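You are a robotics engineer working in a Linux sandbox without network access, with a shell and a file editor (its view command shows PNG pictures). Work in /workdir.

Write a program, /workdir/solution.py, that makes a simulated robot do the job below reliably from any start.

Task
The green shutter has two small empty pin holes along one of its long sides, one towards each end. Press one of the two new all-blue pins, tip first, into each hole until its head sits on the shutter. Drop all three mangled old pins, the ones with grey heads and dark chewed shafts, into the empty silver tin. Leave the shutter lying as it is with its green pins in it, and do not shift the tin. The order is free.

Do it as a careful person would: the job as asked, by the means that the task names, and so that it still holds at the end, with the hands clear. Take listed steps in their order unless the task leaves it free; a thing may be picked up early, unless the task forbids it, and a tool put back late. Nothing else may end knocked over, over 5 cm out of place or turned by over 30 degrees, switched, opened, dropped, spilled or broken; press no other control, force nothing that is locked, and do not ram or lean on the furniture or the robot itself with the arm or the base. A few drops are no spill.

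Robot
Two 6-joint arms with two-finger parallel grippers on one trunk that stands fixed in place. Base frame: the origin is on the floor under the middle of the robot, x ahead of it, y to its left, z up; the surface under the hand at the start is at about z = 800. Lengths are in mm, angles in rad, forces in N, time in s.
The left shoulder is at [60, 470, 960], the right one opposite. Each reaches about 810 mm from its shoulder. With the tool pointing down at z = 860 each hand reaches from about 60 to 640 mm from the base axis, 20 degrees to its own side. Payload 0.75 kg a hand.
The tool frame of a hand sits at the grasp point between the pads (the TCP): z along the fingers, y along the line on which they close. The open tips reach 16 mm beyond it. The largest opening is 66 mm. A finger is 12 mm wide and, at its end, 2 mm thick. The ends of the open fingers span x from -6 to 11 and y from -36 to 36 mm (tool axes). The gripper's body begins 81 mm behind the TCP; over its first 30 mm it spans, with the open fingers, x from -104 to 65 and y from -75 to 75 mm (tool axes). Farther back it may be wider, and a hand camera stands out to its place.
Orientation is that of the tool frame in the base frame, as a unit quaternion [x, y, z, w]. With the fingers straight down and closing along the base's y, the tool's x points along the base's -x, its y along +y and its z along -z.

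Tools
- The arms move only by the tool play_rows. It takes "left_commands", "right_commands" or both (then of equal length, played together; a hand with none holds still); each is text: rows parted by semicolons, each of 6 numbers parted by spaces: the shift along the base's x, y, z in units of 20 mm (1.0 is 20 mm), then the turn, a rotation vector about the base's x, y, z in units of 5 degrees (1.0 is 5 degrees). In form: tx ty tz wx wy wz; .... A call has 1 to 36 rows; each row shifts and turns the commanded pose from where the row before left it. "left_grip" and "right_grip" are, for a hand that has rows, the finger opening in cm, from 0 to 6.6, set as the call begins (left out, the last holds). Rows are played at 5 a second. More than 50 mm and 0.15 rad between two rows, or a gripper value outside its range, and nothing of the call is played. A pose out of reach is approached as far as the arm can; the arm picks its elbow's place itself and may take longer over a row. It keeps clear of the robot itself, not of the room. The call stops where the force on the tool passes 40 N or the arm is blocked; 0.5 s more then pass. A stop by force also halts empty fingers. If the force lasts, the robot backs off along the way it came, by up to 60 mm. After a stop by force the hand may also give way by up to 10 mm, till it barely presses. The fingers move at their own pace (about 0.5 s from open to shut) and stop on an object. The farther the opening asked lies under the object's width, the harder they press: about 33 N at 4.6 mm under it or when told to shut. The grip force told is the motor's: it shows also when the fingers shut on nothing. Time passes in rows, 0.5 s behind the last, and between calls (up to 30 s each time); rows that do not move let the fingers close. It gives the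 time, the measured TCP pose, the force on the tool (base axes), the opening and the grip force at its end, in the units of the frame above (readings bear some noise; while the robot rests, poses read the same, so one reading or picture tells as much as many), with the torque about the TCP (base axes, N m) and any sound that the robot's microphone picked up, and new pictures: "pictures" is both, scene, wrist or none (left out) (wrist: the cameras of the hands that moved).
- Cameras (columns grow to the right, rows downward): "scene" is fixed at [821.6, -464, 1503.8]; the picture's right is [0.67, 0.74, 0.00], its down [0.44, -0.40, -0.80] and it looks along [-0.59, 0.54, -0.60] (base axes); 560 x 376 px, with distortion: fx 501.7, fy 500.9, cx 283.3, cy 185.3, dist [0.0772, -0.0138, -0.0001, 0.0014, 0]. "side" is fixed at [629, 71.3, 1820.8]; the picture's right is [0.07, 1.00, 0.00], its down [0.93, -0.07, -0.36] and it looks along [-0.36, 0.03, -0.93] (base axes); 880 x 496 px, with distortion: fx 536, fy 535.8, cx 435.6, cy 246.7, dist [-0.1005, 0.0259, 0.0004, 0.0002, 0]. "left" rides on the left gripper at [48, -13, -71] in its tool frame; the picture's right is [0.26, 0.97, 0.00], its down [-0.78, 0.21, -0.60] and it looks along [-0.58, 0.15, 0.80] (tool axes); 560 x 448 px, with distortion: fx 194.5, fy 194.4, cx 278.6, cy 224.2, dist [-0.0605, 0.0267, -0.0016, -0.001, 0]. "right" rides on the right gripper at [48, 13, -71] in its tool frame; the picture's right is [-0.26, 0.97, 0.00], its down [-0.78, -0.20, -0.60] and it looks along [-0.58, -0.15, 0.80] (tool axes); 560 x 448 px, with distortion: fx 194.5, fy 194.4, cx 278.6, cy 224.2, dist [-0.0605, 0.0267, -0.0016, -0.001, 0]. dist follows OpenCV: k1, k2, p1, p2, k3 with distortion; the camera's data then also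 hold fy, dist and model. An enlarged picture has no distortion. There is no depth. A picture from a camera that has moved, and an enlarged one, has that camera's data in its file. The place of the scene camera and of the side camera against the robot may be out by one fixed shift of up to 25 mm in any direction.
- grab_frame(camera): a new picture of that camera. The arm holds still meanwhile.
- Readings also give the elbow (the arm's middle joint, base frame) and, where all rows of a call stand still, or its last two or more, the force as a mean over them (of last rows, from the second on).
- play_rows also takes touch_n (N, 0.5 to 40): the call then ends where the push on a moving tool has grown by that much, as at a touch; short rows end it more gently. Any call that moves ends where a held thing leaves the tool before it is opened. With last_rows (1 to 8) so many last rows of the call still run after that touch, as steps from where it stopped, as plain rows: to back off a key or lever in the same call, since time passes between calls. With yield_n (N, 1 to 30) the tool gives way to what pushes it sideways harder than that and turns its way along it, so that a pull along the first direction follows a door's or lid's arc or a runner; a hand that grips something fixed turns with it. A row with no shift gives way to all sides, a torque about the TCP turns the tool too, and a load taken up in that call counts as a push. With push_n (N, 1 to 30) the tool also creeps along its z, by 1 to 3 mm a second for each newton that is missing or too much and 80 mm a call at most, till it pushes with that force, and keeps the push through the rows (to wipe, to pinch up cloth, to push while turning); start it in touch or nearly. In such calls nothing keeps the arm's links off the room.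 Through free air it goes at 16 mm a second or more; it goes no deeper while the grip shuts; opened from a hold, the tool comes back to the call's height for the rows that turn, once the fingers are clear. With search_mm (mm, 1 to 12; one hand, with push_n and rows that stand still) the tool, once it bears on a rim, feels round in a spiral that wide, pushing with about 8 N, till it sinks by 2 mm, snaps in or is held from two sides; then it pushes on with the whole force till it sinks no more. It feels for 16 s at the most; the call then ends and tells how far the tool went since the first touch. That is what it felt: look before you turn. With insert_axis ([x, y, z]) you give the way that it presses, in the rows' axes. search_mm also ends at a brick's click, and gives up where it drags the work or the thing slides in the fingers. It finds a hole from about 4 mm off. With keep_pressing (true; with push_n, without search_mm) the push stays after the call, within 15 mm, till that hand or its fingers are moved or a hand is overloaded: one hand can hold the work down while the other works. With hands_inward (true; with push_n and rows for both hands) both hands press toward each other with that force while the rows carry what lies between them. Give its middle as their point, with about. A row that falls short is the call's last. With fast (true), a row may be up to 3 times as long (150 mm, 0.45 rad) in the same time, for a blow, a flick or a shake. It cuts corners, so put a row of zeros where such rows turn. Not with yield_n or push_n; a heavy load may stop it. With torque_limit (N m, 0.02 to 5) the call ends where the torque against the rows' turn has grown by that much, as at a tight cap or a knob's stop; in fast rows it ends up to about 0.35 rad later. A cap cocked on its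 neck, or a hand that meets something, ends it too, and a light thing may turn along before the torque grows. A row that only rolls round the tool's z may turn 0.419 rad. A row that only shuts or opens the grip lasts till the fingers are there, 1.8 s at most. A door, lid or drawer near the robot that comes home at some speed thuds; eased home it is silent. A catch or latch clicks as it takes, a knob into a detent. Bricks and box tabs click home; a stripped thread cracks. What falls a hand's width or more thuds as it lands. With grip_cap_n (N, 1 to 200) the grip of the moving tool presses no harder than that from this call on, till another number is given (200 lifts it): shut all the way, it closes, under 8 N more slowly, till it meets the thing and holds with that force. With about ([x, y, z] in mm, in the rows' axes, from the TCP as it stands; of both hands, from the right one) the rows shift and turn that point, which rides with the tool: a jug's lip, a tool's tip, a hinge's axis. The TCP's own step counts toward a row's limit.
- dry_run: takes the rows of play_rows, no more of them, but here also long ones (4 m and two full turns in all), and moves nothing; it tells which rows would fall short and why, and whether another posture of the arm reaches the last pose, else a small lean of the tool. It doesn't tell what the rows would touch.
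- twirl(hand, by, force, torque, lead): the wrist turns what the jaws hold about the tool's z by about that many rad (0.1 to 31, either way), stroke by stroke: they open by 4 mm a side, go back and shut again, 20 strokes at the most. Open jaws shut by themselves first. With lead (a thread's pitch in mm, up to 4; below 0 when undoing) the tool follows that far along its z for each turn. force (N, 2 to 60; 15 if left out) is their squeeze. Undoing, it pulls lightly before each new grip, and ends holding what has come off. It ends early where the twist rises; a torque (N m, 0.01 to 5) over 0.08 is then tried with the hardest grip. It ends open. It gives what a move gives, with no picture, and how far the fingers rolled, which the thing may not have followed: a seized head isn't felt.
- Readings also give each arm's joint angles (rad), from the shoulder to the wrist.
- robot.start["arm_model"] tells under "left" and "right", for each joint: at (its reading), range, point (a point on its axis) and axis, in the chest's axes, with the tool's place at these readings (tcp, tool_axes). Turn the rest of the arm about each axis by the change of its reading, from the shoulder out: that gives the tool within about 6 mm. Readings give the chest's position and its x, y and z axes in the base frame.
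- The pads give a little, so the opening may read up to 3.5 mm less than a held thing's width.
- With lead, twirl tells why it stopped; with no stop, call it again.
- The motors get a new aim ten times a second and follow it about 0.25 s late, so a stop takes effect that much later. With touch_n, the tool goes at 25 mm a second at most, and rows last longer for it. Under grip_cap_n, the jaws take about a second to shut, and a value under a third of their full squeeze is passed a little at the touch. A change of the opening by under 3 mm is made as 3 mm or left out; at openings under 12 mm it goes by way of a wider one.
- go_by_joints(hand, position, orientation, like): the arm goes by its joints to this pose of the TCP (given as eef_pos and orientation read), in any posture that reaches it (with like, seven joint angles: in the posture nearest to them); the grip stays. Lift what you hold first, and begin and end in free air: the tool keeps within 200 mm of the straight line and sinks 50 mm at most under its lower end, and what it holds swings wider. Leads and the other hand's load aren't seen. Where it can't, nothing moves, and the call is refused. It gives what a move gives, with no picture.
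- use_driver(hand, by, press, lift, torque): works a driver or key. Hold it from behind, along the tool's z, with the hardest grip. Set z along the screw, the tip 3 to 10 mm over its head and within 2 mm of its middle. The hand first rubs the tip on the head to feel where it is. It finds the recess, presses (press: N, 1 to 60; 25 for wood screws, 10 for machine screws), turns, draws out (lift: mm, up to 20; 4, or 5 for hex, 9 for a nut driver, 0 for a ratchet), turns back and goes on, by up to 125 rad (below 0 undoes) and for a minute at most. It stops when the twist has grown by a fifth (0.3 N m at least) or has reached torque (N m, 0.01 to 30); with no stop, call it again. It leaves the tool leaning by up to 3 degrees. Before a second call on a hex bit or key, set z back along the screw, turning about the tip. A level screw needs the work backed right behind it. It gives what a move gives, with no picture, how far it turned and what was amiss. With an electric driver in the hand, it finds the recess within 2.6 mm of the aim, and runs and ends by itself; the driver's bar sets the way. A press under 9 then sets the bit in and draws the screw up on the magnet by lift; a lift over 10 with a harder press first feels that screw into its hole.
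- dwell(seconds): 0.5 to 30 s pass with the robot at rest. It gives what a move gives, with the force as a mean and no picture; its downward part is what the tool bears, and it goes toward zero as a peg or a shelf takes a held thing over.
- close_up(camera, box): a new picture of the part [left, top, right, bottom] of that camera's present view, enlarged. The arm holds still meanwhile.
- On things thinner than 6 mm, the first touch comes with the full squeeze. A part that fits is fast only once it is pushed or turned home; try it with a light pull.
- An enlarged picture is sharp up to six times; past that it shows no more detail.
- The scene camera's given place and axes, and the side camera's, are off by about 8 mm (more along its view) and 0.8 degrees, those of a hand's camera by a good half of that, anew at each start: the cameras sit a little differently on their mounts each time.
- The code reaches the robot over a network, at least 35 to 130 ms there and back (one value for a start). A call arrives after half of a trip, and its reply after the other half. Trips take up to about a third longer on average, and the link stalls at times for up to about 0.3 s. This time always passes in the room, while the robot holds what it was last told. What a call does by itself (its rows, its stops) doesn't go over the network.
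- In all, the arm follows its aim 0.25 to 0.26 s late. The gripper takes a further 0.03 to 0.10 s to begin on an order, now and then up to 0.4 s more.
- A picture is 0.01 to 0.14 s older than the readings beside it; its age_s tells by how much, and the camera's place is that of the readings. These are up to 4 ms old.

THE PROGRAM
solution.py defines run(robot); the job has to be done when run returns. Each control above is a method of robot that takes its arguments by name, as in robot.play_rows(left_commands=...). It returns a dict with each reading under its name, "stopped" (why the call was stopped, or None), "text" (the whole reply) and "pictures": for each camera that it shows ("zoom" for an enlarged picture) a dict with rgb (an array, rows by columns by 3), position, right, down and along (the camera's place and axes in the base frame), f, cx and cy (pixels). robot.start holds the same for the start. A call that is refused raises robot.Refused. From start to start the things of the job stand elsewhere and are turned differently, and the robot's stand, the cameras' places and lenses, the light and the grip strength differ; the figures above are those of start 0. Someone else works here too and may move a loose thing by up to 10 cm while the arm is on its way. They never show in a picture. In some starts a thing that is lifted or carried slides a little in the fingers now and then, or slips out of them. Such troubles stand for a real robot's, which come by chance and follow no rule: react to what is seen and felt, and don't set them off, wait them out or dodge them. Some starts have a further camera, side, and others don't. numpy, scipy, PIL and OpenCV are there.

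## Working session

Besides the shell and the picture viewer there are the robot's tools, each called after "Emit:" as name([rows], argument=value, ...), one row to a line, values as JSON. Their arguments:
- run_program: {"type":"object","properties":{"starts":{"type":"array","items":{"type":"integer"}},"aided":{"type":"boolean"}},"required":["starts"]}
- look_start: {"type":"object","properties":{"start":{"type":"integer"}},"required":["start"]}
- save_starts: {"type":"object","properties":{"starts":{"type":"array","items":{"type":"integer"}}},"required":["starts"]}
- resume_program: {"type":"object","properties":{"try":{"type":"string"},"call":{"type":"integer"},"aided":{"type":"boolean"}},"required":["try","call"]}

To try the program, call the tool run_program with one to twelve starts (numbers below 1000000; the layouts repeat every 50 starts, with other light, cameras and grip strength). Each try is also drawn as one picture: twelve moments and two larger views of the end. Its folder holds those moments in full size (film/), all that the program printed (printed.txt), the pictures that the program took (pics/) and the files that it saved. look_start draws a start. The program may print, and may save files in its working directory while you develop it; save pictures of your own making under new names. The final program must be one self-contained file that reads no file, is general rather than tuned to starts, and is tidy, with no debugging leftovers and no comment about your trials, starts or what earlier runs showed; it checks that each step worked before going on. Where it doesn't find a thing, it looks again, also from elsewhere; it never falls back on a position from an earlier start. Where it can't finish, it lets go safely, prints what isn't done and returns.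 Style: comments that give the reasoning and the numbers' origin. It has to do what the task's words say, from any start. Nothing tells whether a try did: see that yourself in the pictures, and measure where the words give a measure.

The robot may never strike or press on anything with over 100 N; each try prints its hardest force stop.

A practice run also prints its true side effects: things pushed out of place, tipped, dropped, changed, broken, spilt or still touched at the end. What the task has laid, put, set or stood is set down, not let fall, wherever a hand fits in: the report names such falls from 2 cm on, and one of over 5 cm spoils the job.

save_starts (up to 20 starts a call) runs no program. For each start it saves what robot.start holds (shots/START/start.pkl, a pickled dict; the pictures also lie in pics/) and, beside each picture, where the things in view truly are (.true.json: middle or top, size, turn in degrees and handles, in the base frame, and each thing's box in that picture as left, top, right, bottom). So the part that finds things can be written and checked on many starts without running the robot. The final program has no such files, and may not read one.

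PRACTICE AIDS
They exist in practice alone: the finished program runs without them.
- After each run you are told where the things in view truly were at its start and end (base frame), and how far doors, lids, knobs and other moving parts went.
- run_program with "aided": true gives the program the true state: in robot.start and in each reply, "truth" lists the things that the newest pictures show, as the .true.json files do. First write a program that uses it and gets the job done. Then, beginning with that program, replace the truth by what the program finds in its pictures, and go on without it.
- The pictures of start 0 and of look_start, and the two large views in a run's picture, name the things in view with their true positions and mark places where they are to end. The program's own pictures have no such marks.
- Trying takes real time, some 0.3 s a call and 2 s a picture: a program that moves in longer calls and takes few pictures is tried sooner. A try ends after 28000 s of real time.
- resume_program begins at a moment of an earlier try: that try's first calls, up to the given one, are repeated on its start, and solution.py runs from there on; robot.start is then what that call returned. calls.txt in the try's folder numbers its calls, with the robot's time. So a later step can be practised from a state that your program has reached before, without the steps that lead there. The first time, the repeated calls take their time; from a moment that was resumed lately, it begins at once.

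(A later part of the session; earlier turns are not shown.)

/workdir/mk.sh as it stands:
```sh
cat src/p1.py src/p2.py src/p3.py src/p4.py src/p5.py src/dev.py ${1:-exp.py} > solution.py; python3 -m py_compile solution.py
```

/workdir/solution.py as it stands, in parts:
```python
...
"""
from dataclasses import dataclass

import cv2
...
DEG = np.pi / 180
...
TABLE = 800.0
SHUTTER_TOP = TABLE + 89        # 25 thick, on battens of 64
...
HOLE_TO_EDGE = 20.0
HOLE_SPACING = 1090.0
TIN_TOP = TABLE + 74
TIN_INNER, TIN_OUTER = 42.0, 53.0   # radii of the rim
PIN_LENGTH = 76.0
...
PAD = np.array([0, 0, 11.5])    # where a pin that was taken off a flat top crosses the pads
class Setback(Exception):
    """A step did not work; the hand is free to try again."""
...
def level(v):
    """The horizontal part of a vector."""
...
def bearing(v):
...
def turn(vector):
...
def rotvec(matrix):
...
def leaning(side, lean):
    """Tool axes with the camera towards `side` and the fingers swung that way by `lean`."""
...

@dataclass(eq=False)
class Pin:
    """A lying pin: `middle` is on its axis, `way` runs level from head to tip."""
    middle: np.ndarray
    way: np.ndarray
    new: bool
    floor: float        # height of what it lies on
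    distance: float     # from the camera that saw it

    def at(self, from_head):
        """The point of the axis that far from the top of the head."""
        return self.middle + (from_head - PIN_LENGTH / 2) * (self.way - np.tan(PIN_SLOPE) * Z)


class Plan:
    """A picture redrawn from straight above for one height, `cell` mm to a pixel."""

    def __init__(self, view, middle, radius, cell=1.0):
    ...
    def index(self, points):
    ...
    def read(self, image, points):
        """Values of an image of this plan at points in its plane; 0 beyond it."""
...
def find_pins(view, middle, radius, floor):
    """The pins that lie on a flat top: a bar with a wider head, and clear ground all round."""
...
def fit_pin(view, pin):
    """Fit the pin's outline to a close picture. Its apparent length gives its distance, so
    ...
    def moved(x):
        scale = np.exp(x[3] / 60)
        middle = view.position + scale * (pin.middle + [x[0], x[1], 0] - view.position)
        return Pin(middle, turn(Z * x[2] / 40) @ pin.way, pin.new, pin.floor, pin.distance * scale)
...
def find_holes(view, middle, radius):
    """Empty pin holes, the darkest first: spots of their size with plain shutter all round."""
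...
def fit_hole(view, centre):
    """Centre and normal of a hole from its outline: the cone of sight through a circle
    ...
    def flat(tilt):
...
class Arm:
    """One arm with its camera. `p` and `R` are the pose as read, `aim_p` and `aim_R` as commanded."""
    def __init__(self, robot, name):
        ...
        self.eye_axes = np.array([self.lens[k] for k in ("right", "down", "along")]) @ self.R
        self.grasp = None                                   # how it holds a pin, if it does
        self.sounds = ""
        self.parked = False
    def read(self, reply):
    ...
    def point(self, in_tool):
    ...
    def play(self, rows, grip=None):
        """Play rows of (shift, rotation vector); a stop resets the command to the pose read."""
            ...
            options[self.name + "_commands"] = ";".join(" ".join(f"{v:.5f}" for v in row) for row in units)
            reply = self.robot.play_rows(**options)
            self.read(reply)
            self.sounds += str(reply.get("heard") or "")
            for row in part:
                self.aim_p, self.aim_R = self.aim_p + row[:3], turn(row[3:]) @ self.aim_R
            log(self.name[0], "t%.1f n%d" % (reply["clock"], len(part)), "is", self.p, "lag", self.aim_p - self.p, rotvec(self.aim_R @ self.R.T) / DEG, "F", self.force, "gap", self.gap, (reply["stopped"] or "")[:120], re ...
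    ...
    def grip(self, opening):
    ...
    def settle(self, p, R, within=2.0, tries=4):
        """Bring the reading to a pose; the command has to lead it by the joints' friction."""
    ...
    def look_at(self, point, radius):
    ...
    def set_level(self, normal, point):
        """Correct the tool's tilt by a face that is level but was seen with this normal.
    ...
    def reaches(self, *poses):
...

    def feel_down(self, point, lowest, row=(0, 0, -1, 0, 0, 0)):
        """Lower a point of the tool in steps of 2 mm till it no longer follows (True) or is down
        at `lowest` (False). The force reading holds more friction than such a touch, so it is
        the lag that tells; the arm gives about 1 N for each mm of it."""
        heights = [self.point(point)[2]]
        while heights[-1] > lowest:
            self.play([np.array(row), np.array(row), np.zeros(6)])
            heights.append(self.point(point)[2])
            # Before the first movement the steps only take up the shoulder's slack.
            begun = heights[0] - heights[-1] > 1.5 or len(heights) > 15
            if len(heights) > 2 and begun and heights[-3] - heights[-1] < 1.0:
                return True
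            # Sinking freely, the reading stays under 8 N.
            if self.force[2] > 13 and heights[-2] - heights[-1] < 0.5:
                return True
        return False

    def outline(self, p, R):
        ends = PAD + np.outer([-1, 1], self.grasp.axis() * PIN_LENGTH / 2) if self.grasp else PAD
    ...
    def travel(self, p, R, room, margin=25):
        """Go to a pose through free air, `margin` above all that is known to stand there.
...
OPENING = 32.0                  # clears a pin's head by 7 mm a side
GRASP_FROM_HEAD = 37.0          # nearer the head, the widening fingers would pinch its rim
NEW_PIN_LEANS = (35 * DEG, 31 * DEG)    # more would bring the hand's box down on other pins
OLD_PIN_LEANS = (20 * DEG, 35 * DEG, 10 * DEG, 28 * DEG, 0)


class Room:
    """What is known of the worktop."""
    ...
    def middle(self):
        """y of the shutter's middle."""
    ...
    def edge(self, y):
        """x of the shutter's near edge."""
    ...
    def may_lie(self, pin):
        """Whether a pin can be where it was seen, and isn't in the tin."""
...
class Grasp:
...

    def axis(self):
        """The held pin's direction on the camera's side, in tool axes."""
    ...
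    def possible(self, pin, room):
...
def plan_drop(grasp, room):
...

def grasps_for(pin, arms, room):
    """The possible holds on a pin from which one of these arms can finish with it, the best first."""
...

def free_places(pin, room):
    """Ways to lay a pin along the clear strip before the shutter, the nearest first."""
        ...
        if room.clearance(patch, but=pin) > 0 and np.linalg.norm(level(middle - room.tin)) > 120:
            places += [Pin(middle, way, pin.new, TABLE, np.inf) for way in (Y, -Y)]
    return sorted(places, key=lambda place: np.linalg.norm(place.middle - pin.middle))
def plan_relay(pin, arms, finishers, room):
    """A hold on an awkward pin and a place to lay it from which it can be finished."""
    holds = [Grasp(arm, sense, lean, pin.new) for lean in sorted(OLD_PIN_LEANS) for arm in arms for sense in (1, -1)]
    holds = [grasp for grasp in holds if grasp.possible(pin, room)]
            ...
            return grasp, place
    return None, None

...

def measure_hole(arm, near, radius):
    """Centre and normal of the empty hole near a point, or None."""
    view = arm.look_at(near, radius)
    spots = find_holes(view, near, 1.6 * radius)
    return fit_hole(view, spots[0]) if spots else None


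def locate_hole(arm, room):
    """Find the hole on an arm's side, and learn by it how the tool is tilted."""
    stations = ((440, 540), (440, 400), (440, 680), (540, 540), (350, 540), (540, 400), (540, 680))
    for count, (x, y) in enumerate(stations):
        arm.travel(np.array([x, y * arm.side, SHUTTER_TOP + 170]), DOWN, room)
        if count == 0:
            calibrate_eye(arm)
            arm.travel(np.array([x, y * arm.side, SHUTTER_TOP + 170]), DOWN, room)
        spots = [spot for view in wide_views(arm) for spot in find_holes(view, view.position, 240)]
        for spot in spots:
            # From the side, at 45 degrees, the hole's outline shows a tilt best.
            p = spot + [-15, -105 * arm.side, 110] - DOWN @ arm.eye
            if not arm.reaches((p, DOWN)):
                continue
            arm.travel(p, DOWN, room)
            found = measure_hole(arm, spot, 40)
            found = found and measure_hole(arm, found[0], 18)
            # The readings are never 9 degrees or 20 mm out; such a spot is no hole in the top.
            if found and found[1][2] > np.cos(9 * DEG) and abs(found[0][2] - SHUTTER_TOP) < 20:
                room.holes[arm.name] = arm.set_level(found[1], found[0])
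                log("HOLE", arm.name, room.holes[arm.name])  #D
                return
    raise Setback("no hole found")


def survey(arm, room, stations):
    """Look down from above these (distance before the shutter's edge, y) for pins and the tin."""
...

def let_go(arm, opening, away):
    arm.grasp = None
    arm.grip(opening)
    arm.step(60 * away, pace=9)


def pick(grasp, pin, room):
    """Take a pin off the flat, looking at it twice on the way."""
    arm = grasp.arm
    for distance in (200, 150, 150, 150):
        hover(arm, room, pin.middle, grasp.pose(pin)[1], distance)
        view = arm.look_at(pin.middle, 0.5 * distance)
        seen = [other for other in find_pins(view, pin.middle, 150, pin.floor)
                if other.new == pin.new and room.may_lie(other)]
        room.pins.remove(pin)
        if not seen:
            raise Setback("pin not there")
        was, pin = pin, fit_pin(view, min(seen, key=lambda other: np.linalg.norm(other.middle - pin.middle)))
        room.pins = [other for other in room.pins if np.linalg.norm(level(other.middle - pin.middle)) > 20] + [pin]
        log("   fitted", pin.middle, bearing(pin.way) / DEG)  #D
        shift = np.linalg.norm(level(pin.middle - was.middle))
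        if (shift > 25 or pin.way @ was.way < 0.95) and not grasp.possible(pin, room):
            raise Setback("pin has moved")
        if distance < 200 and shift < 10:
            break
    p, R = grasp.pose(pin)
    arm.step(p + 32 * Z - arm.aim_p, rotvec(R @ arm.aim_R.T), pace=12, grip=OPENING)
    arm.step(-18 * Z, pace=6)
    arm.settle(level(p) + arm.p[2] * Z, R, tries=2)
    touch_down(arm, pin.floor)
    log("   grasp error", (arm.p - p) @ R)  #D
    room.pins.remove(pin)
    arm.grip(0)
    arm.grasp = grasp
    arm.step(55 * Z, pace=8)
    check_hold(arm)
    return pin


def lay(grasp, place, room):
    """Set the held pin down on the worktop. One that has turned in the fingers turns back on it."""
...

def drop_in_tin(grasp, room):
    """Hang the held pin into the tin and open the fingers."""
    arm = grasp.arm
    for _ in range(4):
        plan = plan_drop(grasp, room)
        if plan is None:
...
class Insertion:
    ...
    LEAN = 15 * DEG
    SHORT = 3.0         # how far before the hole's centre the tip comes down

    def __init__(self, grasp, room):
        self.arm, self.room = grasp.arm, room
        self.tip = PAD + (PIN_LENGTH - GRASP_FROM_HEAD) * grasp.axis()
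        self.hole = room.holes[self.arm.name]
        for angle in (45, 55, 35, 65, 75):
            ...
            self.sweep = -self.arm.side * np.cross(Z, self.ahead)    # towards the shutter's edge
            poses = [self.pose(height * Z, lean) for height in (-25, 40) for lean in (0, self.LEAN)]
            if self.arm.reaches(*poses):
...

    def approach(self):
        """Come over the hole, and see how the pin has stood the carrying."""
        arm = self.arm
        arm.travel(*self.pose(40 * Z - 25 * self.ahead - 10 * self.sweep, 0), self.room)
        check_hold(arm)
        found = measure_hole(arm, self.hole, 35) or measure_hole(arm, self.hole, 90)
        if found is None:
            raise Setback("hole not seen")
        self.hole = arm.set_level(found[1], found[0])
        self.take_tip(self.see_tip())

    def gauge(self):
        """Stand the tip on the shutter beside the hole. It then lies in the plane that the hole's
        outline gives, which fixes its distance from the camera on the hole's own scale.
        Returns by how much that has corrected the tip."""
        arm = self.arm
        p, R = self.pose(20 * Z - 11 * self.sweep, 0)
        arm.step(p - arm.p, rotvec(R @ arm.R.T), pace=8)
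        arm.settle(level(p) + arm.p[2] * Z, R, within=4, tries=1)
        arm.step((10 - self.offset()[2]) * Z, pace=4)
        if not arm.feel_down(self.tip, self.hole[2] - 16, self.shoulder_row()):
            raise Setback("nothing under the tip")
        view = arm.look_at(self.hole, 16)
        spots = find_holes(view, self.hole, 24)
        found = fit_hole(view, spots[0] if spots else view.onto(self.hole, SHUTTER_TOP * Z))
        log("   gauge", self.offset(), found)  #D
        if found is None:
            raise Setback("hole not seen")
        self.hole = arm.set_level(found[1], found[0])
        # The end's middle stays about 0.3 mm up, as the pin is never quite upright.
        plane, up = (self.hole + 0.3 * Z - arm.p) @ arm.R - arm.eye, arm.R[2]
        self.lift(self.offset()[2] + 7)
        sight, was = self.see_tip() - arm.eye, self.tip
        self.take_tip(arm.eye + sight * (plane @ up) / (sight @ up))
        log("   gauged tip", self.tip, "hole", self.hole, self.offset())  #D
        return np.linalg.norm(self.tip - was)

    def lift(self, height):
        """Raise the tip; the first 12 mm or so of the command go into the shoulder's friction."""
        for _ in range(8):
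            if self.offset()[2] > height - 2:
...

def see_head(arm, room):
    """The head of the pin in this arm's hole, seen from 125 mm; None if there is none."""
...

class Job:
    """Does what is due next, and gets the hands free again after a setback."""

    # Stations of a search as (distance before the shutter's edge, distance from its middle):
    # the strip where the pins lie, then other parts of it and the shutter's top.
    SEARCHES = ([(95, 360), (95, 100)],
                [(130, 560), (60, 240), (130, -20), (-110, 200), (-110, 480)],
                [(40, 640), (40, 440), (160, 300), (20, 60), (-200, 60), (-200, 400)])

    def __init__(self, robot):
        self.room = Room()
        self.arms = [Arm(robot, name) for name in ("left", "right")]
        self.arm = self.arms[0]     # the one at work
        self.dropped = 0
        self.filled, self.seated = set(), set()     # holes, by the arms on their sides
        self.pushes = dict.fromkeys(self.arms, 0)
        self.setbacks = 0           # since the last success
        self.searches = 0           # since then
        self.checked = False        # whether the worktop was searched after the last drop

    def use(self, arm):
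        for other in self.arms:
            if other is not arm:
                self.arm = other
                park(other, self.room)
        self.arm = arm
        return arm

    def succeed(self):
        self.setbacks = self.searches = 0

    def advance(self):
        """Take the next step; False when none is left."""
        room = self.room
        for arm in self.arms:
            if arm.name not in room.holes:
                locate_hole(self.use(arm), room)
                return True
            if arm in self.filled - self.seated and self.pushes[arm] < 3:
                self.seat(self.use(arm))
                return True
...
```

View /workdir/view/a.png

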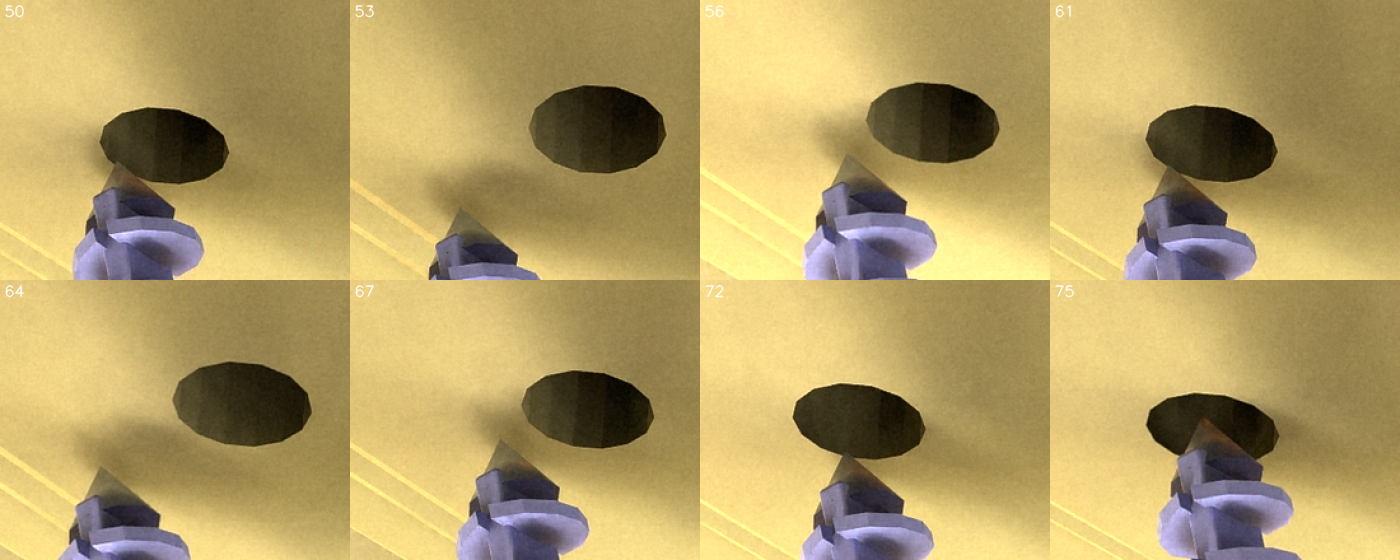

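```bash
cd /workdir && python3 - <<'E'
def sub(path, old, new, cnt=1):
    s=open(path).read()
    assert s.count(old)>=1, (path, old)
    open(path,'w').write(s.replace(old,new,cnt))
def between(path,a,b,new):
    s=open(path).read(); i=s.index(a); j=s.index(b,i) if b else len(s)
    open(path,'w').write(s[:i]+new+s[j:])
p1,p2,p3,p4,p5=['src/p%d.py'%i for i in range(1,6)]
sub(p1,"HOLE_SPACING = 1090.0\n","")
sub(p1,"from dataclasses import dataclass\n","from dataclasses import dataclass, replace\n")
sub(p2,'''    distance: float     # from the camera that saw it
''','''    distance: float     # from the camera that saw it
    tries: int = 0
''')
sub(p2,'''        scale = np.exp(x[3] / 60)
''','''        scale = 1 + np.clip(x[3], -4, 4) / 60     # the reading's height is good to 10 mm
''')
between(p3,"    def feel_down(","    def outline(",'''    def feel_down(self, point, lowest, row=(0, 0, -1, 0, 0, 0)):
        """Lower a point of the tool in steps of 2 mm till it bears on something (True) or is down
        at `lowest` (False). The arm also stalls in free air while it takes up its friction, but
        then the force reads no higher than while it sinks, which is 5 to 9 N."""
        heights, friction = [np.inf, self.point(point)[2]], 6.5
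        while heights[-1] > lowest:
            self.play([np.array(row), np.array(row), np.zeros(6)])
            heights.append(self.point(point)[2])
            sunk, push = heights[-2] - heights[-1], self.force[2] - friction
            if (push > 2 and heights[-3] - heights[-1] < 1) or (push > 5 and sunk < 0.5) or push > 15:
                return True
            if sunk > 1.5:
                friction = np.clip(self.force[2], friction, 9)
        return False

''')
sub(p3,'''            reply = self.robot.play_rows(**options)
''','''            try:
                reply = self.robot.play_rows(**options)
            except self.robot.Refused as refusal:
                raise Setback(str(refusal)) from refusal
''')
between(p4,"@dataclass\nclass Grasp","    def axis(self)",'''@dataclass
class Grasp:
    """A hold across a pin's shaft, with the camera towards its tip (sense 1) or its head (-1).
    With a yaw the hand comes down turned, and the closing pads turn the pin square to them."""
    arm: Arm
    sense: int
    lean: float
    yaw: float

    def pose(self, pin):
        R = leaning(self.sense * turn(self.yaw * Z) @ pin.way, self.lean)
        return pin.at(GRASP_FROM_HEAD) - R @ PAD, R

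    def squared(self):
        return replace(self, yaw=0)

''')
sub(p4,"OLD_PIN_LEANS = (20 * DEG, 35 * DEG, 10 * DEG, 28 * DEG, 0)\n","OLD_PIN_LEANS = (20 * DEG, 35 * DEG, 10 * DEG, 28 * DEG, 0)\nYAWS = np.array([0, 10, -10, 22, -22]) * DEG    # the rail passes the shutter by only 26 mm\n")
between(p4,"def grasps_for(","def free_places(",'''def holds_on(pin, arms, leans, senses, room):
    """The possible holds on a pin, the best first, each with the least yaw that it needs."""
    found = []
    for arm in arms:
        reach = np.linalg.norm(level(pin.middle - arm.chain.shoulder))
        for rank, lean in enumerate(leans):
            for sense in senses:
                turned = (Grasp(arm, sense, lean, yaw) for yaw in YAWS)
                grasp = next((grasp for grasp in turned if grasp.possible(pin, room)), None)
                if grasp:
                    found.append((reach + 40 * rank - 10 * sense + 3 * abs(grasp.yaw) / DEG, grasp))
    return [grasp for _, grasp in sorted(found, key=lambda entry: entry[0])]


def grasps_for(pin, arms, room):
    """The holds from which one of these arms can finish with a pin. A new pin's tip has to be
    on the camera's side."""
    if pin.new:
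        return holds_on(pin, arms, NEW_PIN_LEANS, (1,), room)
    return [grasp for grasp in holds_on(pin, arms, OLD_PIN_LEANS, (1, -1), room) if plan_drop(grasp, room)]


''')
sub(p4,"places += [Pin(middle, way, pin.new, TABLE, np.inf) for way in (Y, -Y)]","places += [replace(pin, middle=middle, way=way, floor=TABLE, distance=np.inf) for way in (Y, -Y)]")
between(p4,"    holds = [Grasp(arm, sense, lean","    return None, None",'''    holds = holds_on(pin, arms, sorted(OLD_PIN_LEANS), (1, -1), room)
    for place in free_places(pin, room) if holds else []:
        grasp = next((grasp for grasp in holds if grasp.squared().possible(place, room)), None)
        if grasp and grasps_for(place, finishers, room):
            return grasp, place
''')
# ---- p5
between(p5,"def measure_hole(","def survey(",'''def measure_hole(arm, near, radius):
    """Centre and normal of the empty hole near a point, or None."""
    view = arm.look_at(near, radius)
    spots = find_holes(view, near, 2 * radius)
    # A hole that the pin partly covers isn't found as a spot, but can still be fitted.
    found = fit_hole(view, spots[0] if spots else near)
    # The readings are never 12 degrees out; such a spot is no hole in a level top.
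    return found if found and found[1][2] > np.cos(12 * DEG) else None


def locate_hole(arm, room):
    """Find the hole on an arm's side, and learn by it how the tool is tilted."""
    arm.travel(np.array([400, 580 * arm.side, SHUTTER_TOP + 170]), DOWN, room)
    calibrate_eye(arm)
    for x, y in ((440, 540), (440, 400), (440, 680), (540, 540), (350, 540), (540, 400), (540, 680)):
        above = np.array([x, y * arm.side, SHUTTER_TOP])
        arm.travel(above + 170 * Z, DOWN, room)
        for spot in [spot for view in wide_views(arm) for spot in find_holes(view, above, 280)]:
            # From the side, at 45 degrees, the hole's outline shows a tilt best.
            p = spot + [-15, -105 * arm.side, 110] - DOWN @ arm.eye
            if spot[1] * arm.side < 0 or not arm.reaches((p, DOWN)):
                continue
            arm.travel(p, DOWN, room)
            found = measure_hole(arm, spot, 45)
            found = found and measure_hole(arm, found[0], 18)
            if found and abs(found[0][2] - SHUTTER_TOP) < 25:
                room.holes[arm.name] = arm.set_level(found[1], found[0])
                log("HOLE", arm.name, room.holes[arm.name])  #D
                return
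    raise Setback("no hole found")


''')
between(p5,"def let_go(","def drop_in_tin(",'''def let_go(arm, opening, away):
    arm.grasp = arm.pin = None
    arm.grip(opening)
    arm.step(60 * away, pace=9)


def pick(grasp, pin, room):
    """Take a pin off the flat, looking at it twice on the way."""
    arm = grasp.arm
    for distance in (200, 150, 150, 150):
        hover(arm, room, pin.middle, grasp.pose(pin)[1], distance)
        view = arm.look_at(pin.middle, 0.55 * distance)
        seen = [other for other in find_pins(view, pin.middle, 160, pin.floor, least=0.3)
                if other.new == pin.new and room.may_lie(other)]
        room.pins.remove(pin)
        if not seen:
            raise Setback("pin not there")
        nearest = min(seen, key=lambda other: np.linalg.norm(other.middle - pin.middle))
        was, pin = pin, replace(fit_pin(view, nearest), tries=pin.tries)
        room.pins = [other for other in room.pins if np.linalg.norm(level(other.middle - pin.middle)) > 20] + [pin]
        log("   fitted", pin.middle, bearing(pin.way) / DEG)  #D
        shift = np.linalg.norm(level(pin.middle - was.middle))
        if (shift > 25 or pin.way @ was.way < 0.95) and not grasp.possible(pin, room):
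            raise Setback("pin has moved")
        if distance < 200 and shift < 10:
            break
    p, R = grasp.pose(pin)
    arm.step(p + 32 * Z - arm.aim_p, rotvec(R @ arm.aim_R.T), pace=12, grip=OPENING)
    arm.step(-16 * Z, pace=6)
    arm.settle(level(p) + arm.p[2] * Z, R, within=3, tries=2)
    touch_down(arm, pin.floor)
    log("   grasp error", (arm.p - p) @ R)  #D
    room.pins.remove(pin)
    arm.grasp, arm.pin = grasp.squared(), pin
    arm.grip(0)
    arm.step(55 * Z, pace=8)
    check_hold(arm)


def lay(arm, place, room):
    """Set the held pin down. One that has turned in the fingers turns back on the flat."""
    p, R = arm.grasp.pose(place)
    arm.travel(p + 60 * Z, R, room)
    arm.step(-25 * Z, pace=8)
    touch_down(arm, place.floor)
    let_go(arm, OPENING, Z)
    room.pins.append(place)


''')
sub(p5,'''def drop_in_tin(grasp, room):
    """Hang the held pin into the tin and open the fingers."""
    arm = grasp.arm
    for _ in range(4):
        plan = plan_drop(grasp, room)''','''def drop_in_tin(arm, room):
    """Hang the held pin into the tin and open the fingers."""
    for _ in range(4):
        plan = plan_drop(arm.grasp, room)''')
sub(p3,'''        self.grasp = None                                   # how it holds a pin, if it does
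''','''        self.pin = self.grasp = None                        # the pin that it holds, and how
''')
sub(p5,'''    SHORT = 3.0         # how far before the hole's centre the tip comes down

    def __init__(self, grasp, room):
        self.arm, self.room = grasp.arm, room
        self.tip = PAD + (PIN_LENGTH - GRASP_FROM_HEAD) * grasp.axis()
''','''    SHORT = 2.4         # how far before the hole's centre the tip comes down

    def __init__(self, arm, room):
        self.arm, self.room = arm, room
        self.tip = PAD + (PIN_LENGTH - GRASP_FROM_HEAD) * arm.grasp.axis()
        self.creep = 0.9    # how far ahead of its aim the tip comes to bear; learnt on the way
''')
sub(p5,"for height in (-25, 40) for lean","for height in (-25, 55) for lean")
between(p5,"    def approach(self):","def see_head(",'''    def approach(self):
        """Come over the hole, and see how the pin has stood the carrying. The readings' tilt may
        differ by 7 degrees from that in the last posture, so the hole is kept well off the pin."""
        arm = self.arm
        for height, ahead, radius in ((55, 0, 45), (90, 20, 90), (130, 50, 130)):
            arm.travel(*self.pose(height * Z + ahead * self.ahead, 0), self.room)
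            check_hold(arm)
            found = measure_hole(arm, self.hole, radius)
            found = found and measure_hole(arm, found[0], 18)
            if found:
                self.hole = arm.set_level(found[1], found[0])
                self.take_tip(self.see_tip())
                return
        raise Setback("hole not seen")

    def gauge(self):
        """Stand the tip on the shutter beside the hole. It then lies in the plane that the hole's
        outline gives, which fixes its distance from the camera on the hole's own scale.
        Returns by how much that has corrected the tip."""
        arm = self.arm
        p, R = self.pose(22 * Z - 11 * self.sweep, 0)
        arm.step(p - arm.p, rotvec(R @ arm.R.T), pace=8)
        arm.settle(level(p) + arm.p[2] * Z, R, within=4, tries=1)
        arm.step((12 - self.offset()[2]) * Z, pace=4)
        if not arm.feel_down(self.tip, self.hole[2] - 16, self.shoulder_row()):
            raise Setback("nothing under the tip")
        found = measure_hole(arm, self.hole, 20)
        log("   gauge", self.offset(), found)  #D
        if found is None:
            raise Setback("hole not seen")
        self.hole = arm.set_level(found[1], found[0])
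        # The end's middle stays about 0.3 mm up, as the pin is never quite upright.
        plane, up = (self.hole + 0.3 * Z - arm.p) @ arm.R - arm.eye, arm.R[2]
        self.lift(self.offset()[2] + 5)
        sight, was = self.see_tip() - arm.eye, self.tip
        self.take_tip(arm.eye + sight * (plane @ up) / (sight @ up))
        log("   gauged tip", self.tip, "hole", self.hole, self.offset())  #D
        return np.linalg.norm(self.tip - was)

    def lift(self, height):
        """Raise the tip by the shoulder alone. In a straight lift the lighter joints would go
        first and drag the shutter, which slides under some 7 N."""
        for _ in range(16):
            if self.offset()[2] > height:
                return
            self.arm.play([-2 * self.shoulder_row()] * 2 + [np.zeros(6)])

    def see_hole(self):
        found = measure_hole(self.arm, self.hole, 12)
        log("   hole again", found and self.axes @ (found[0] - self.hole))  #D
        if found:
            self.hole = found[0]

    def aim(self, bias):
        """Hang the leaning pin some 4 mm over where it is to come down."""
        arm = self.arm
        p, R = self.pose(-self.SHORT * self.sweep + max(self.offset()[2], 6) * Z, self.LEAN)
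        arm.step(p - arm.p, rotvec(R @ arm.R.T), pace=5)
        self.see_hole()
        for _ in range(20):
            (along, ahead), height = self.landing(), self.offset()[2]
            error = np.array([along + self.SHORT, ahead - bias])
            log("   hover", self.offset(), "error", error)  #D
            if abs(error[0]) < 1 and abs(error[1]) < 0.45 and height < 6:
                return
            sink = min(height - 4, 4) if abs(height - 4) > 1.5 else 0
            arm.step(-np.r_[0.8 * error, sink] @ self.axes)

    def land(self, bias):
        """Set the pin on the hole's rim so that the sweep will pass `bias` ahead of the centre.
        A landing costs the shutter nothing, so it is repeated till the picture shows a good one."""
        for last in (False, False, False, False, True):
            self.aim(bias - self.creep)
            self.arm.feel_down(self.tip, self.hole[2] - 4, self.shoulder_row())
            self.see_hole()
            along, ahead = self.landing()
            log("LANDED", self.arm.name, self.offset(), "miss %.2f creep %.2f" % (ahead, self.creep))  #D
            self.creep += 0.5 * np.clip(ahead - bias, -1.5, 1.5)
            if last or self.offset()[2] < -1.5 or (abs(ahead - bias) < 0.7 and -4.5 < along < 0):
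                return
            self.lift(3)

    def attempt(self, bias):
        """One try at the hole. True if the pin went in."""
        arm = self.arm
        self.land(bias)
        down = self.offset(); land = self.landing()  #D
        arm.play([self.roll_row() * (2 - self.offset()[0]) / 8] * 8 + [np.zeros(6)])
        swept = self.offset()  #D
        upright = rotvec(self.pose(0 * Z, 0)[1] @ arm.R.T)
        shift = (np.eye(3) - turn(upright)) @ arm.R @ self.tip - 1.5 * self.sweep - 2.5 * Z
        arm.play([np.r_[shift, upright] / 8] * 8 + [np.zeros(6)])
        up = self.offset()  #D
        if self.offset()[2] < -1.5:
            arm.feel_down(self.tip, self.hole[2] - 23)
        log("ATTEMPT", arm.name, "bias", bias, "miss %.2f" % land[1], "down", down, "swept", swept, "up", up, "end", self.offset())  #D
        return self.offset()[2] < -7

    def run(self):
        """Returns the hole's place once the pin stands in it and the hand is clear."""
        self.approach()
        for biases in ((-0.3, -1.0, 0.4), (-0.3, -1.6, 1.0)):
            # A tip that was far off means that the pin stood askew on its edge.
            if self.gauge() > 5:
                self.gauge()
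            for bias in biases:
                if self.attempt(bias):
                    self.arm.step(2 * Z)
                    let_go(self.arm, OPENING, -self.arm.R[:, 2])
                    return self.hole
                self.lift(4)
                if np.linalg.norm(self.see_tip() - self.tip) > 0.7:
                    break
        raise Setback("pin would not go in")


''')
between(p5,"class Job:",None,'''class Job:
    """Works in rounds: look for what is left, and deal with all that is found."""

    # Stations of a search as (distance before the shutter's edge, distance from its middle): the
    # strip where the pins lie; for a pin that has strayed, its other parts and the shutter's top.
    STRIP = [(95, 360), (95, 100)]
    WIDER = [(130, 560), (60, 240), (130, -20), (-110, 200), (-110, 480)]
    WIDEST = [(40, 640), (40, 440), (160, 300), (20, 60), (-200, 60), (-200, 400)]
    ROUNDS = (STRIP, STRIP, WIDER, STRIP, WIDEST, STRIP, WIDER, WIDEST, STRIP)

    def __init__(self, robot):
        self.room = Room()
        self.arms = [Arm(robot, name) for name in ("left", "right")]
        self.arm = self.arms[0]     # the one at work
        self.dropped = 0
        self.filled, self.seated = set(), set()     # holes, by the arms on their sides

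    def use(self, arm):
        """Make an arm the one at work, with the other out of its way."""
        for self.arm in self.arms:
            if self.arm is not arm:
                park(self.arm, self.room)
        self.arm = arm
        return arm

    def guarded(self, step, *arguments):
        """Take a step; after a setback, get the hand free again."""
        for _ in range(4):
            try:
                return step(*arguments)
            except Setback as setback:
                log("SETBACK", setback)  #D
                step, arguments = self.recover, ()

    def recover(self):
        """Lift the hand clear and lay down what it still holds, so that it can be taken anew."""
        arm, room = self.arm, self.room
        arm.step(max(TIN_TOP + 70 - arm.p[2], 50) * Z, pace=8)
        if arm.pin and arm.gap > 1.5:
            places = (place for place in free_places(arm.pin, room) if arm.grasp.possible(place, room))
            lay(arm, next(places, arm.pin), room)
        arm.pin = arm.grasp = None

    def find_hole(self, arm):
        self.use(arm).grip(66)
        locate_hole(arm, self.room)

    def search(self, arm, stations):
        survey(self.use(arm), self.room, [(before, self.room.middle() + arm.side * y) for before, y in stations])

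    def handle(self, pin, variant):
        """Finish with a pin, or else lay it where that can be done."""
        room = self.room
        finishers = [arm for arm in self.arms if not (pin.new and arm in self.filled)]
        grasps = grasps_for(pin, finishers, room)
        if not grasps:
            grasp, place = plan_relay(pin, self.arms, finishers, room)
            log("RELAY", pin.middle, grasp and (grasp.arm.name, grasp.sense, grasp.lean / DEG, grasp.yaw / DEG, place.middle))  #D
            if grasp:
                self.use(grasp.arm)
                pick(grasp, pin, room)
                lay(grasp.arm, place, room)
            return
        grasp = grasps[variant % len(grasps)]
        arm = self.use(grasp.arm)
        log("PIN", pin.middle, bool(pin.new), arm.name, grasp.sense, grasp.lean / DEG, grasp.yaw / DEG)  #D
        pick(grasp, pin, room)
        if pin.new:
            self.filled.add(arm)    # even if the pin gets lost: it may have dropped into the hole
            room.holes[arm.name] = Insertion(arm, room).run()
        else:
            drop_in_tin(arm, room)
            self.dropped += 1

    def seat(self, arm):
        for _ in range(2):
            head = see_head(self.use(arm), self.room)
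            if head is None:
                self.filled.discard(arm)
                return
            if press(arm, head):
                self.seated.add(arm)
                return

    def seat_all(self):
        for arm in self.filled - self.seated:
            self.guarded(self.seat, arm)

    def work(self):
        room = self.room
        for count, stations in enumerate(self.ROUNDS):
            self.seat_all()
            for arm in self.arms:
                if arm not in self.filled:
                    self.guarded(self.find_hole, arm)
            if len(room.holes) < 2:
                continue
            room.pins = []
            for arm in sorted(self.arms, key=lambda arm: arm.parked):
                self.guarded(self.search, arm, stations)
            log("ROOM", count, room.tin, [(pin.middle, round(bearing(pin.way) / DEG), bool(pin.new)) for pin in room.pins])  #D
            if not self.undone():
                return
            while room.tin is not None and any(pin.tries < 3 for pin in room.pins):
                # The old pins go first, as they would be in the hand's way at the new ones.
                pin = min(room.pins, key=lambda pin: (pin.tries, pin.new, pin.middle[1] * -self.arm.side))
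                pin.tries += 1
                self.guarded(self.handle, pin, (count + pin.tries - 1) // 2)
                if pin.new:
                    self.seat_all()

    def undone(self):
        left = max(3 - self.dropped, sum(not pin.new for pin in self.room.pins))
        return ([f"{left} of the old pins not known to be in the tin"] * (left > 0)
                + [f"the {arm.name} pin was not heard to snap in" if arm in self.filled
                   else f"no pin in the {arm.name} hole" for arm in self.arms if arm not in self.seated])


def run(robot):
    job = Job(robot)
    job.work()
    for job.arm in job.arms:
        job.guarded(park, job.arm, job.room)
    for item in job.undone():
        print("Not done:", item)
    log("END", job.undone())  #D
''')
E
sh mk.sh && python3 -m pyflakes solution.py 2>/dev/null | head
```

```text
(no output)
```

Emit:
run_program(starts=[1,3,5,6,7,8,9,10])

```text
start 1: the program ran to its end; ended at 605 s after 453 calls; force stops 0; side effects: none; picture: runs/021_start1/film.png
truly, at the start (base frame, mm): green shutter middle [600.0, 100.0, 876.0], turned 0.0 degrees; mangled pin middle [311.0, -6.0, 806.0], turned 0.0 degrees; scrap tin middle [321.0, 134.0, 837.0], turned -142.0 degrees; mangled pin middle [309.0, 334.0, 806.0], turned 0.0 degrees; mangled pin middle [310.0, -106.0, 806.0], turned 1.0 degrees; new shutter pin middle [310.0, -294.0, 807.0], turned 1.0 degrees; new shutter pin middle [310.0, 494.0, 807.0], turned -179.0 degrees
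truly, at the end (base frame, mm): green shutter middle [598.0, 99.0, 876.0], turned 0.0 degrees; mangled pin middle [308.0, 139.0, 816.0], turned 155.0 degrees; scrap tin middle [321.0, 133.0, 837.0], turned -143.0 degrees; mangled pin middle [312.0, 133.0, 810.0], turned 49.0 degrees; mangled pin middle [325.0, 122.0, 819.0], turned -62.0 degrees; new shutter pin middle [434.0, 645.0, 855.0], turned -113.0 degrees; new shutter pin middle [428.0, -445.0, 855.0], turned -19.0 degrees; pine batten middle [601.0, 600.0, 832.0], turned -90.0 degrees
truly, parts that move: top oak drawer slides from 0 (shut) to 396 (open) mm: 0 at the start, 0 to 0 on the way, 0 at the end; second oak drawer slides from 0 (shut) to 396 (open) mm: 0 at the start, 0 to 0 on the way, 0 at the end; left cupboard door turns from 0 (shut) to 100 (open) degrees: 0 at the start, 0 to 0 on the way, 0 at the end; right cupboard door turns from 0 (shut) to 100 (open) degrees: 0 at the start, 0 to 0 on the way, 0 at the end

start 3: the program ran to its end; ended at 1523 s after 1194 calls; force stops 0; side effects: none; picture: runs/021_start3/film.png
truly, at the start (base frame, mm): green shutter middle [600.0, 100.0, 876.0], turned 0.0 degrees; mangled pin middle [311.0, -6.0, 806.0], turned 0.0 degrees; scrap tin middle [319.0, 152.0, 837.0], turned -1.0 degrees; mangled pin middle [309.0, 334.0, 806.0], turned 0.0 degrees; mangled pin middle [310.0, -106.0, 806.0], turned 1.0 degrees; new shutter pin middle [310.0, -294.0, 807.0], turned 1.0 degrees; new shutter pin middle [310.0, 494.0, 807.0], turned -179.0 degrees
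truly, at the end (base frame, mm): green shutter middle [600.0, 100.0, 876.0], turned 0.0 degrees; mangled pin middle [307.0, 143.0, 810.0], turned 144.0 degrees; scrap tin middle [321.0, 144.0, 837.0], turned -4.0 degrees; mangled pin middle [322.0, 123.0, 842.0], turned -91.0 degrees; mangled pin middle [317.0, 147.0, 815.0], turned -6.0 degrees; new shutter pin middle [434.0, 645.0, 855.0], turned -117.0 degrees; new shutter pin middle [431.0, -445.0, 855.0], turned -21.0 degrees; pine batten middle [601.0, 600.0, 832.0], turned -90.0 degrees
truly, parts that move: top oak drawer slides from 0 (shut) to 396 (open) mm: 0 at the start, 0 to 0 on the way, 0 at the end; second oak drawer slides from 0 (shut) to 396 (open) mm: 0 at the start, 0 to 0 on the way, 0 at the end; left cupboard door turns from 0 (shut) to 100 (open) degrees: 0 at the start, 0 to 0 on the way, 0 at the end; right cupboard door turns from 0 (shut) to 100 (open) degrees: 0 at the start, 0 to 0 on the way, 0 at the end

start 5: the program ran to its end; ended at 908 s after 710 calls; force stops 0; side effects: none; picture: runs/021_start5/film.png
truly, at the start (base frame, mm): green shutter middle [600.0, 150.0, 876.0], turned 0.0 degrees; mangled pin middle [311.0, 44.0, 806.0], turned 0.0 degrees; scrap tin middle [335.0, 249.0, 837.0], turned -102.0 degrees; mangled pin middle [309.0, 384.0, 806.0], turned 0.0 degrees; mangled pin middle [310.0, -56.0, 806.0], turned 1.0 degrees; new shutter pin middle [310.0, -244.0, 807.0], turned 1.0 degrees; new shutter pin middle [310.0, 544.0, 807.0], turned -179.0 degrees
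truly, at the end (base frame, mm): green shutter middle [599.0, 151.0, 876.0], turned 0.0 degrees; mangled pin middle [339.0, 239.0, 815.0], turned -87.0 degrees; scrap tin middle [335.0, 249.0, 837.0], turned -102.0 degrees; mangled pin middle [344.0, 254.0, 810.0], turned -141.0 degrees; mangled pin middle [329.0, 238.0, 822.0], turned 54.0 degrees; new shutter pin middle [434.0, 696.0, 855.0], turned -114.0 degrees; new shutter pin middle [430.0, -394.0, 855.0], turned -72.0 degrees; pine batten middle [600.0, 650.0, 832.0], turned -90.0 degrees
truly, parts that move: top oak drawer slides from 0 (shut) to 396 (open) mm: 0 at the start, 0 to 0 on the way, 0 at the end; second oak drawer slides from 0 (shut) to 396 (open) mm: 0 at the start, 0 to 0 on the way, 0 at the end; left cupboard door turns from 0 (shut) to 100 (open) degrees: 0 at the start, 0 to 0 on the way, 0 at the end; right cupboard door turns from 0 (shut) to 100 (open) degrees: 0 at the start, 0 to 0 on the way, 0 at the end

start 6: the program ran to its end; ended at 6492 s after 4269 calls; force stops 1, the hardest at 40 N; side effects: none; picture: runs/021_start6/film.png
truly, at the start (base frame, mm): green shutter middle [600.0, 150.0, 876.0], turned 0.0 degrees; mangled pin middle [311.0, 44.0, 806.0], turned 0.0 degrees; scrap tin middle [302.0, 181.0, 837.0], turned 146.0 degrees; mangled pin middle [309.0, 384.0, 806.0], turned 0.0 degrees; mangled pin middle [310.0, -56.0, 806.0], turned 1.0 degrees; new shutter pin middle [310.0, -244.0, 807.0], turned 1.0 degrees; new shutter pin middle [310.0, 544.0, 807.0], turned -179.0 degrees; pine batten middle [600.0, 650.0, 832.0], turned -90.0 degrees
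truly, at the end (base frame, mm): green shutter middle [600.0, 150.0, 876.0], turned 0.0 degrees; mangled pin middle [308.0, 175.0, 815.0], turned -28.0 degrees; scrap tin middle [300.0, 182.0, 837.0], turned 146.0 degrees; mangled pin middle [299.0, 190.0, 810.0], turned -111.0 degrees; mangled pin middle [281.0, 196.0, 816.0], turned -45.0 degrees; new shutter pin middle [313.0, 545.0, 807.0], turned -171.0 degrees; pine batten middle [600.0, 650.0, 832.0], turned -90.0 degrees; new shutter pin middle [321.0, -233.0, 807.0], turned 167.0 degrees
truly, parts that move: top oak drawer slides from 0 (shut) to 396 (open) mm: 0 at the start, 0 to 0 on the way, 0 at the end; second oak drawer slides from 0 (shut) to 396 (open) mm: 0 at the start, 0 to 0 on the way, 0 at the end; left cupboard door turns from 0 (shut) to 100 (open) degrees: 0 at the start, 0 to 0 on the way, 0 at the end; right cupboard door turns from 0 (shut) to 100 (open) degrees: 0 at the start, 0 to 0 on the way, 0 at the end
Not done: no pin in the left hole
Not done: no pin in the right hole

start 7: the program ran to its end; ended at 3594 s after 2430 calls; force stops 0; side effects: none; picture: runs/021_start7/film.png
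truly, at the start (base frame, mm): green shutter middle [600.0, 50.0, 876.0], turned 0.0 degrees; mangled pin middle [311.0, -56.0, 806.0], turned 0.0 degrees; scrap tin middle [306.0, 130.0, 837.0], turned -58.0 degrees; mangled pin middle [309.0, 284.0, 806.0], turned 0.0 degrees; mangled pin middle [310.0, -156.0, 806.0], turned 1.0 degrees; new shutter pin middle [310.0, 444.0, 807.0], turned -179.0 degrees; new shutter pin middle [310.0, -344.0, 807.0], turned 1.0 degrees
truly, at the end (base frame, mm): green shutter middle [601.0, 49.0, 876.0], turned 0.0 degrees; mangled pin middle [292.0, 120.0, 810.0], turned 162.0 degrees; scrap tin middle [302.0, 122.0, 837.0], turned -56.0 degrees; mangled pin middle [298.0, 116.0, 817.0], turned -106.0 degrees; mangled pin middle [323.0, 110.0, 810.0], turned -25.0 degrees; new shutter pin middle [430.0, -495.0, 855.0], turned -26.0 degrees; new shutter pin middle [314.0, 441.0, 807.0], turned -173.0 degrees; pine batten middle [600.0, 550.0, 832.0], turned -90.0 degrees; pine batten middle [600.0, -450.0, 832.0], turned -90.0 degrees
truly, parts that move: top oak drawer slides from 0 (shut) to 396 (open) mm: 0 at the start, 0 to 0 on the way, 0 at the end; second oak drawer slides from 0 (shut) to 396 (open) mm: 0 at the start, 0 to 0 on the way, 0 at the end; right cupboard door turns from 0 (shut) to 100 (open) degrees: 0 at the start, 0 to 0 on the way, 0 at the end; left cupboard door turns from 0 (shut) to 100 (open) degrees: 0 at the start, 0 to 0 on the way, 0 at the end
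Not done: no pin in the left hole

start 8: the program ran to its end; ended at 537 s after 361 calls; force stops 0; side effects: none; picture: runs/021_start8/film.png
truly, at the start (base frame, mm): green shutter middle [600.0, 100.0, 876.0], turned 0.0 degrees; mangled pin middle [311.0, -6.0, 806.0], turned 0.0 degrees; scrap tin middle [296.0, 150.0, 837.0], turned 80.0 degrees; mangled pin middle [309.0, 334.0, 806.0], turned 0.0 degrees; mangled pin middle [310.0, -106.0, 806.0], turned 1.0 degrees; new shutter pin middle [310.0, -294.0, 807.0], turned 1.0 degrees; new shutter pin middle [310.0, 494.0, 807.0], turned -179.0 degrees
truly, at the end (base frame, mm): green shutter middle [600.0, 100.0, 876.0], turned 0.0 degrees; mangled pin middle [286.0, 140.0, 810.0], turned 128.0 degrees; scrap tin middle [295.0, 146.0, 837.0], turned 80.0 degrees; mangled pin middle [320.0, 173.0, 842.0], turned -115.0 degrees; mangled pin middle [319.0, 148.0, 812.0], turned -143.0 degrees; new shutter pin middle [433.0, 645.0, 855.0], turned -114.0 degrees; new shutter pin middle [433.0, -445.0, 855.0], turned -24.0 degrees; pine batten middle [600.0, 600.0, 832.0], turned -90.0 degrees
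truly, parts that move: top oak drawer slides from 0 (shut) to 396 (open) mm: 0 at the start, 0 to 0 on the way, 0 at the end; second oak drawer slides from 0 (shut) to 396 (open) mm: 0 at the start, 0 to 0 on the way, 0 at the end; left cupboard door turns from 0 (shut) to 100 (open) degrees: 0 at the start, 0 to 0 on the way, 0 at the end; right cupboard door turns from 0 (shut) to 100 (open) degrees: 0 at the start, 0 to 0 on the way, 0 at the end

start 9: the program ran to its end; ended at 6603 s after 4557 calls; force stops 0; side effects: none; picture: runs/021_start9/film.png
truly, at the start (base frame, mm): green shutter middle [600.0, 100.0, 876.0], turned 0.0 degrees; mangled pin middle [311.0, -6.0, 806.0], turned 0.0 degrees; scrap tin middle [316.0, 196.0, 837.0], turned 158.0 degrees; mangled pin middle [309.0, 334.0, 806.0], turned 0.0 degrees; mangled pin middle [310.0, -106.0, 806.0], turned 1.0 degrees; new shutter pin middle [310.0, 494.0, 807.0], turned -179.0 degrees; new shutter pin middle [310.0, -294.0, 807.0], turned 1.0 degrees; pine batten middle [600.0, 600.0, 832.0], turned -90.0 degrees
truly, at the end (base frame, mm): green shutter middle [600.0, 100.0, 876.0], turned 0.0 degrees; mangled pin middle [323.0, 180.0, 810.0], turned -58.0 degrees; scrap tin middle [316.0, 194.0, 837.0], turned 157.0 degrees; mangled pin middle [311.0, 206.0, 842.0], turned -70.0 degrees; mangled pin middle [324.0, 194.0, 810.0], turned 148.0 degrees; new shutter pin middle [314.0, 493.0, 807.0], turned -180.0 degrees; new shutter pin middle [325.0, -284.0, 807.0], turned -172.0 degrees; pine batten middle [600.0, 600.0, 832.0], turned -90.0 degrees
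truly, parts that move: top oak drawer slides from 0 (shut) to 396 (open) mm: 0 at the start, 0 to 0 on the way, 0 at the end; second oak drawer slides from 0 (shut) to 396 (open) mm: 0 at the start, 0 to 0 on the way, 0 at the end; left cupboard door turns from 0 (shut) to 100 (open) degrees: 0 at the start, 0 to 0 on the way, 0 at the end; right cupboard door turns from 0 (shut) to 100 (open) degrees: 0 at the start, 0 to 0 on the way, 0 at the end
Not done: no pin in the left hole
Not done: no pin in the right hole

start 10: the program ran to its end; ended at 1876 s after 1398 calls; force stops 0; side effects: none; picture: runs/021_start10/film.png
truly, at the start (base frame, mm): green shutter middle [600.0, 150.0, 876.0], turned 0.0 degrees; mangled pin middle [311.0, 44.0, 806.0], turned 0.0 degrees; scrap tin middle [327.0, 219.0, 837.0], turned 8.0 degrees; mangled pin middle [309.0, 384.0, 806.0], turned 0.0 degrees; mangled pin middle [310.0, -56.0, 806.0], turned 1.0 degrees; new shutter pin middle [310.0, -244.0, 807.0], turned 1.0 degrees; new shutter pin middle [310.0, 544.0, 807.0], turned -179.0 degrees
truly, at the end (base frame, mm): green shutter middle [601.0, 151.0, 876.0], turned 0.0 degrees; mangled pin middle [346.0, 217.0, 815.0], turned 170.0 degrees; scrap tin middle [327.0, 219.0, 837.0], turned 8.0 degrees; mangled pin middle [329.0, 217.0, 810.0], turned -144.0 degrees; mangled pin middle [317.0, 219.0, 816.0], turned -27.0 degrees; new shutter pin middle [435.0, 695.0, 855.0], turned -157.0 degrees; new shutter pin middle [433.0, -395.0, 855.0], turned -64.0 degrees; pine batten middle [601.0, 650.0, 832.0], turned -90.0 degrees
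truly, parts that move: top oak drawer slides from 0 (shut) to 396 (open) mm: 0 at the start, 0 to 0 on the way, 0 at the end; second oak drawer slides from 0 (shut) to 396 (open) mm: 0 at the start, 0 to 0 on the way, 0 at the end; left cupboard door turns from 0 (shut) to 100 (open) degrees: 0 at the start, 0 to 0 on the way, 0 at the end; right cupboard door turns from 0 (shut) to 100 (open) degrees: 0 at the start, 0 to 0 on the way, 0 at the end
```

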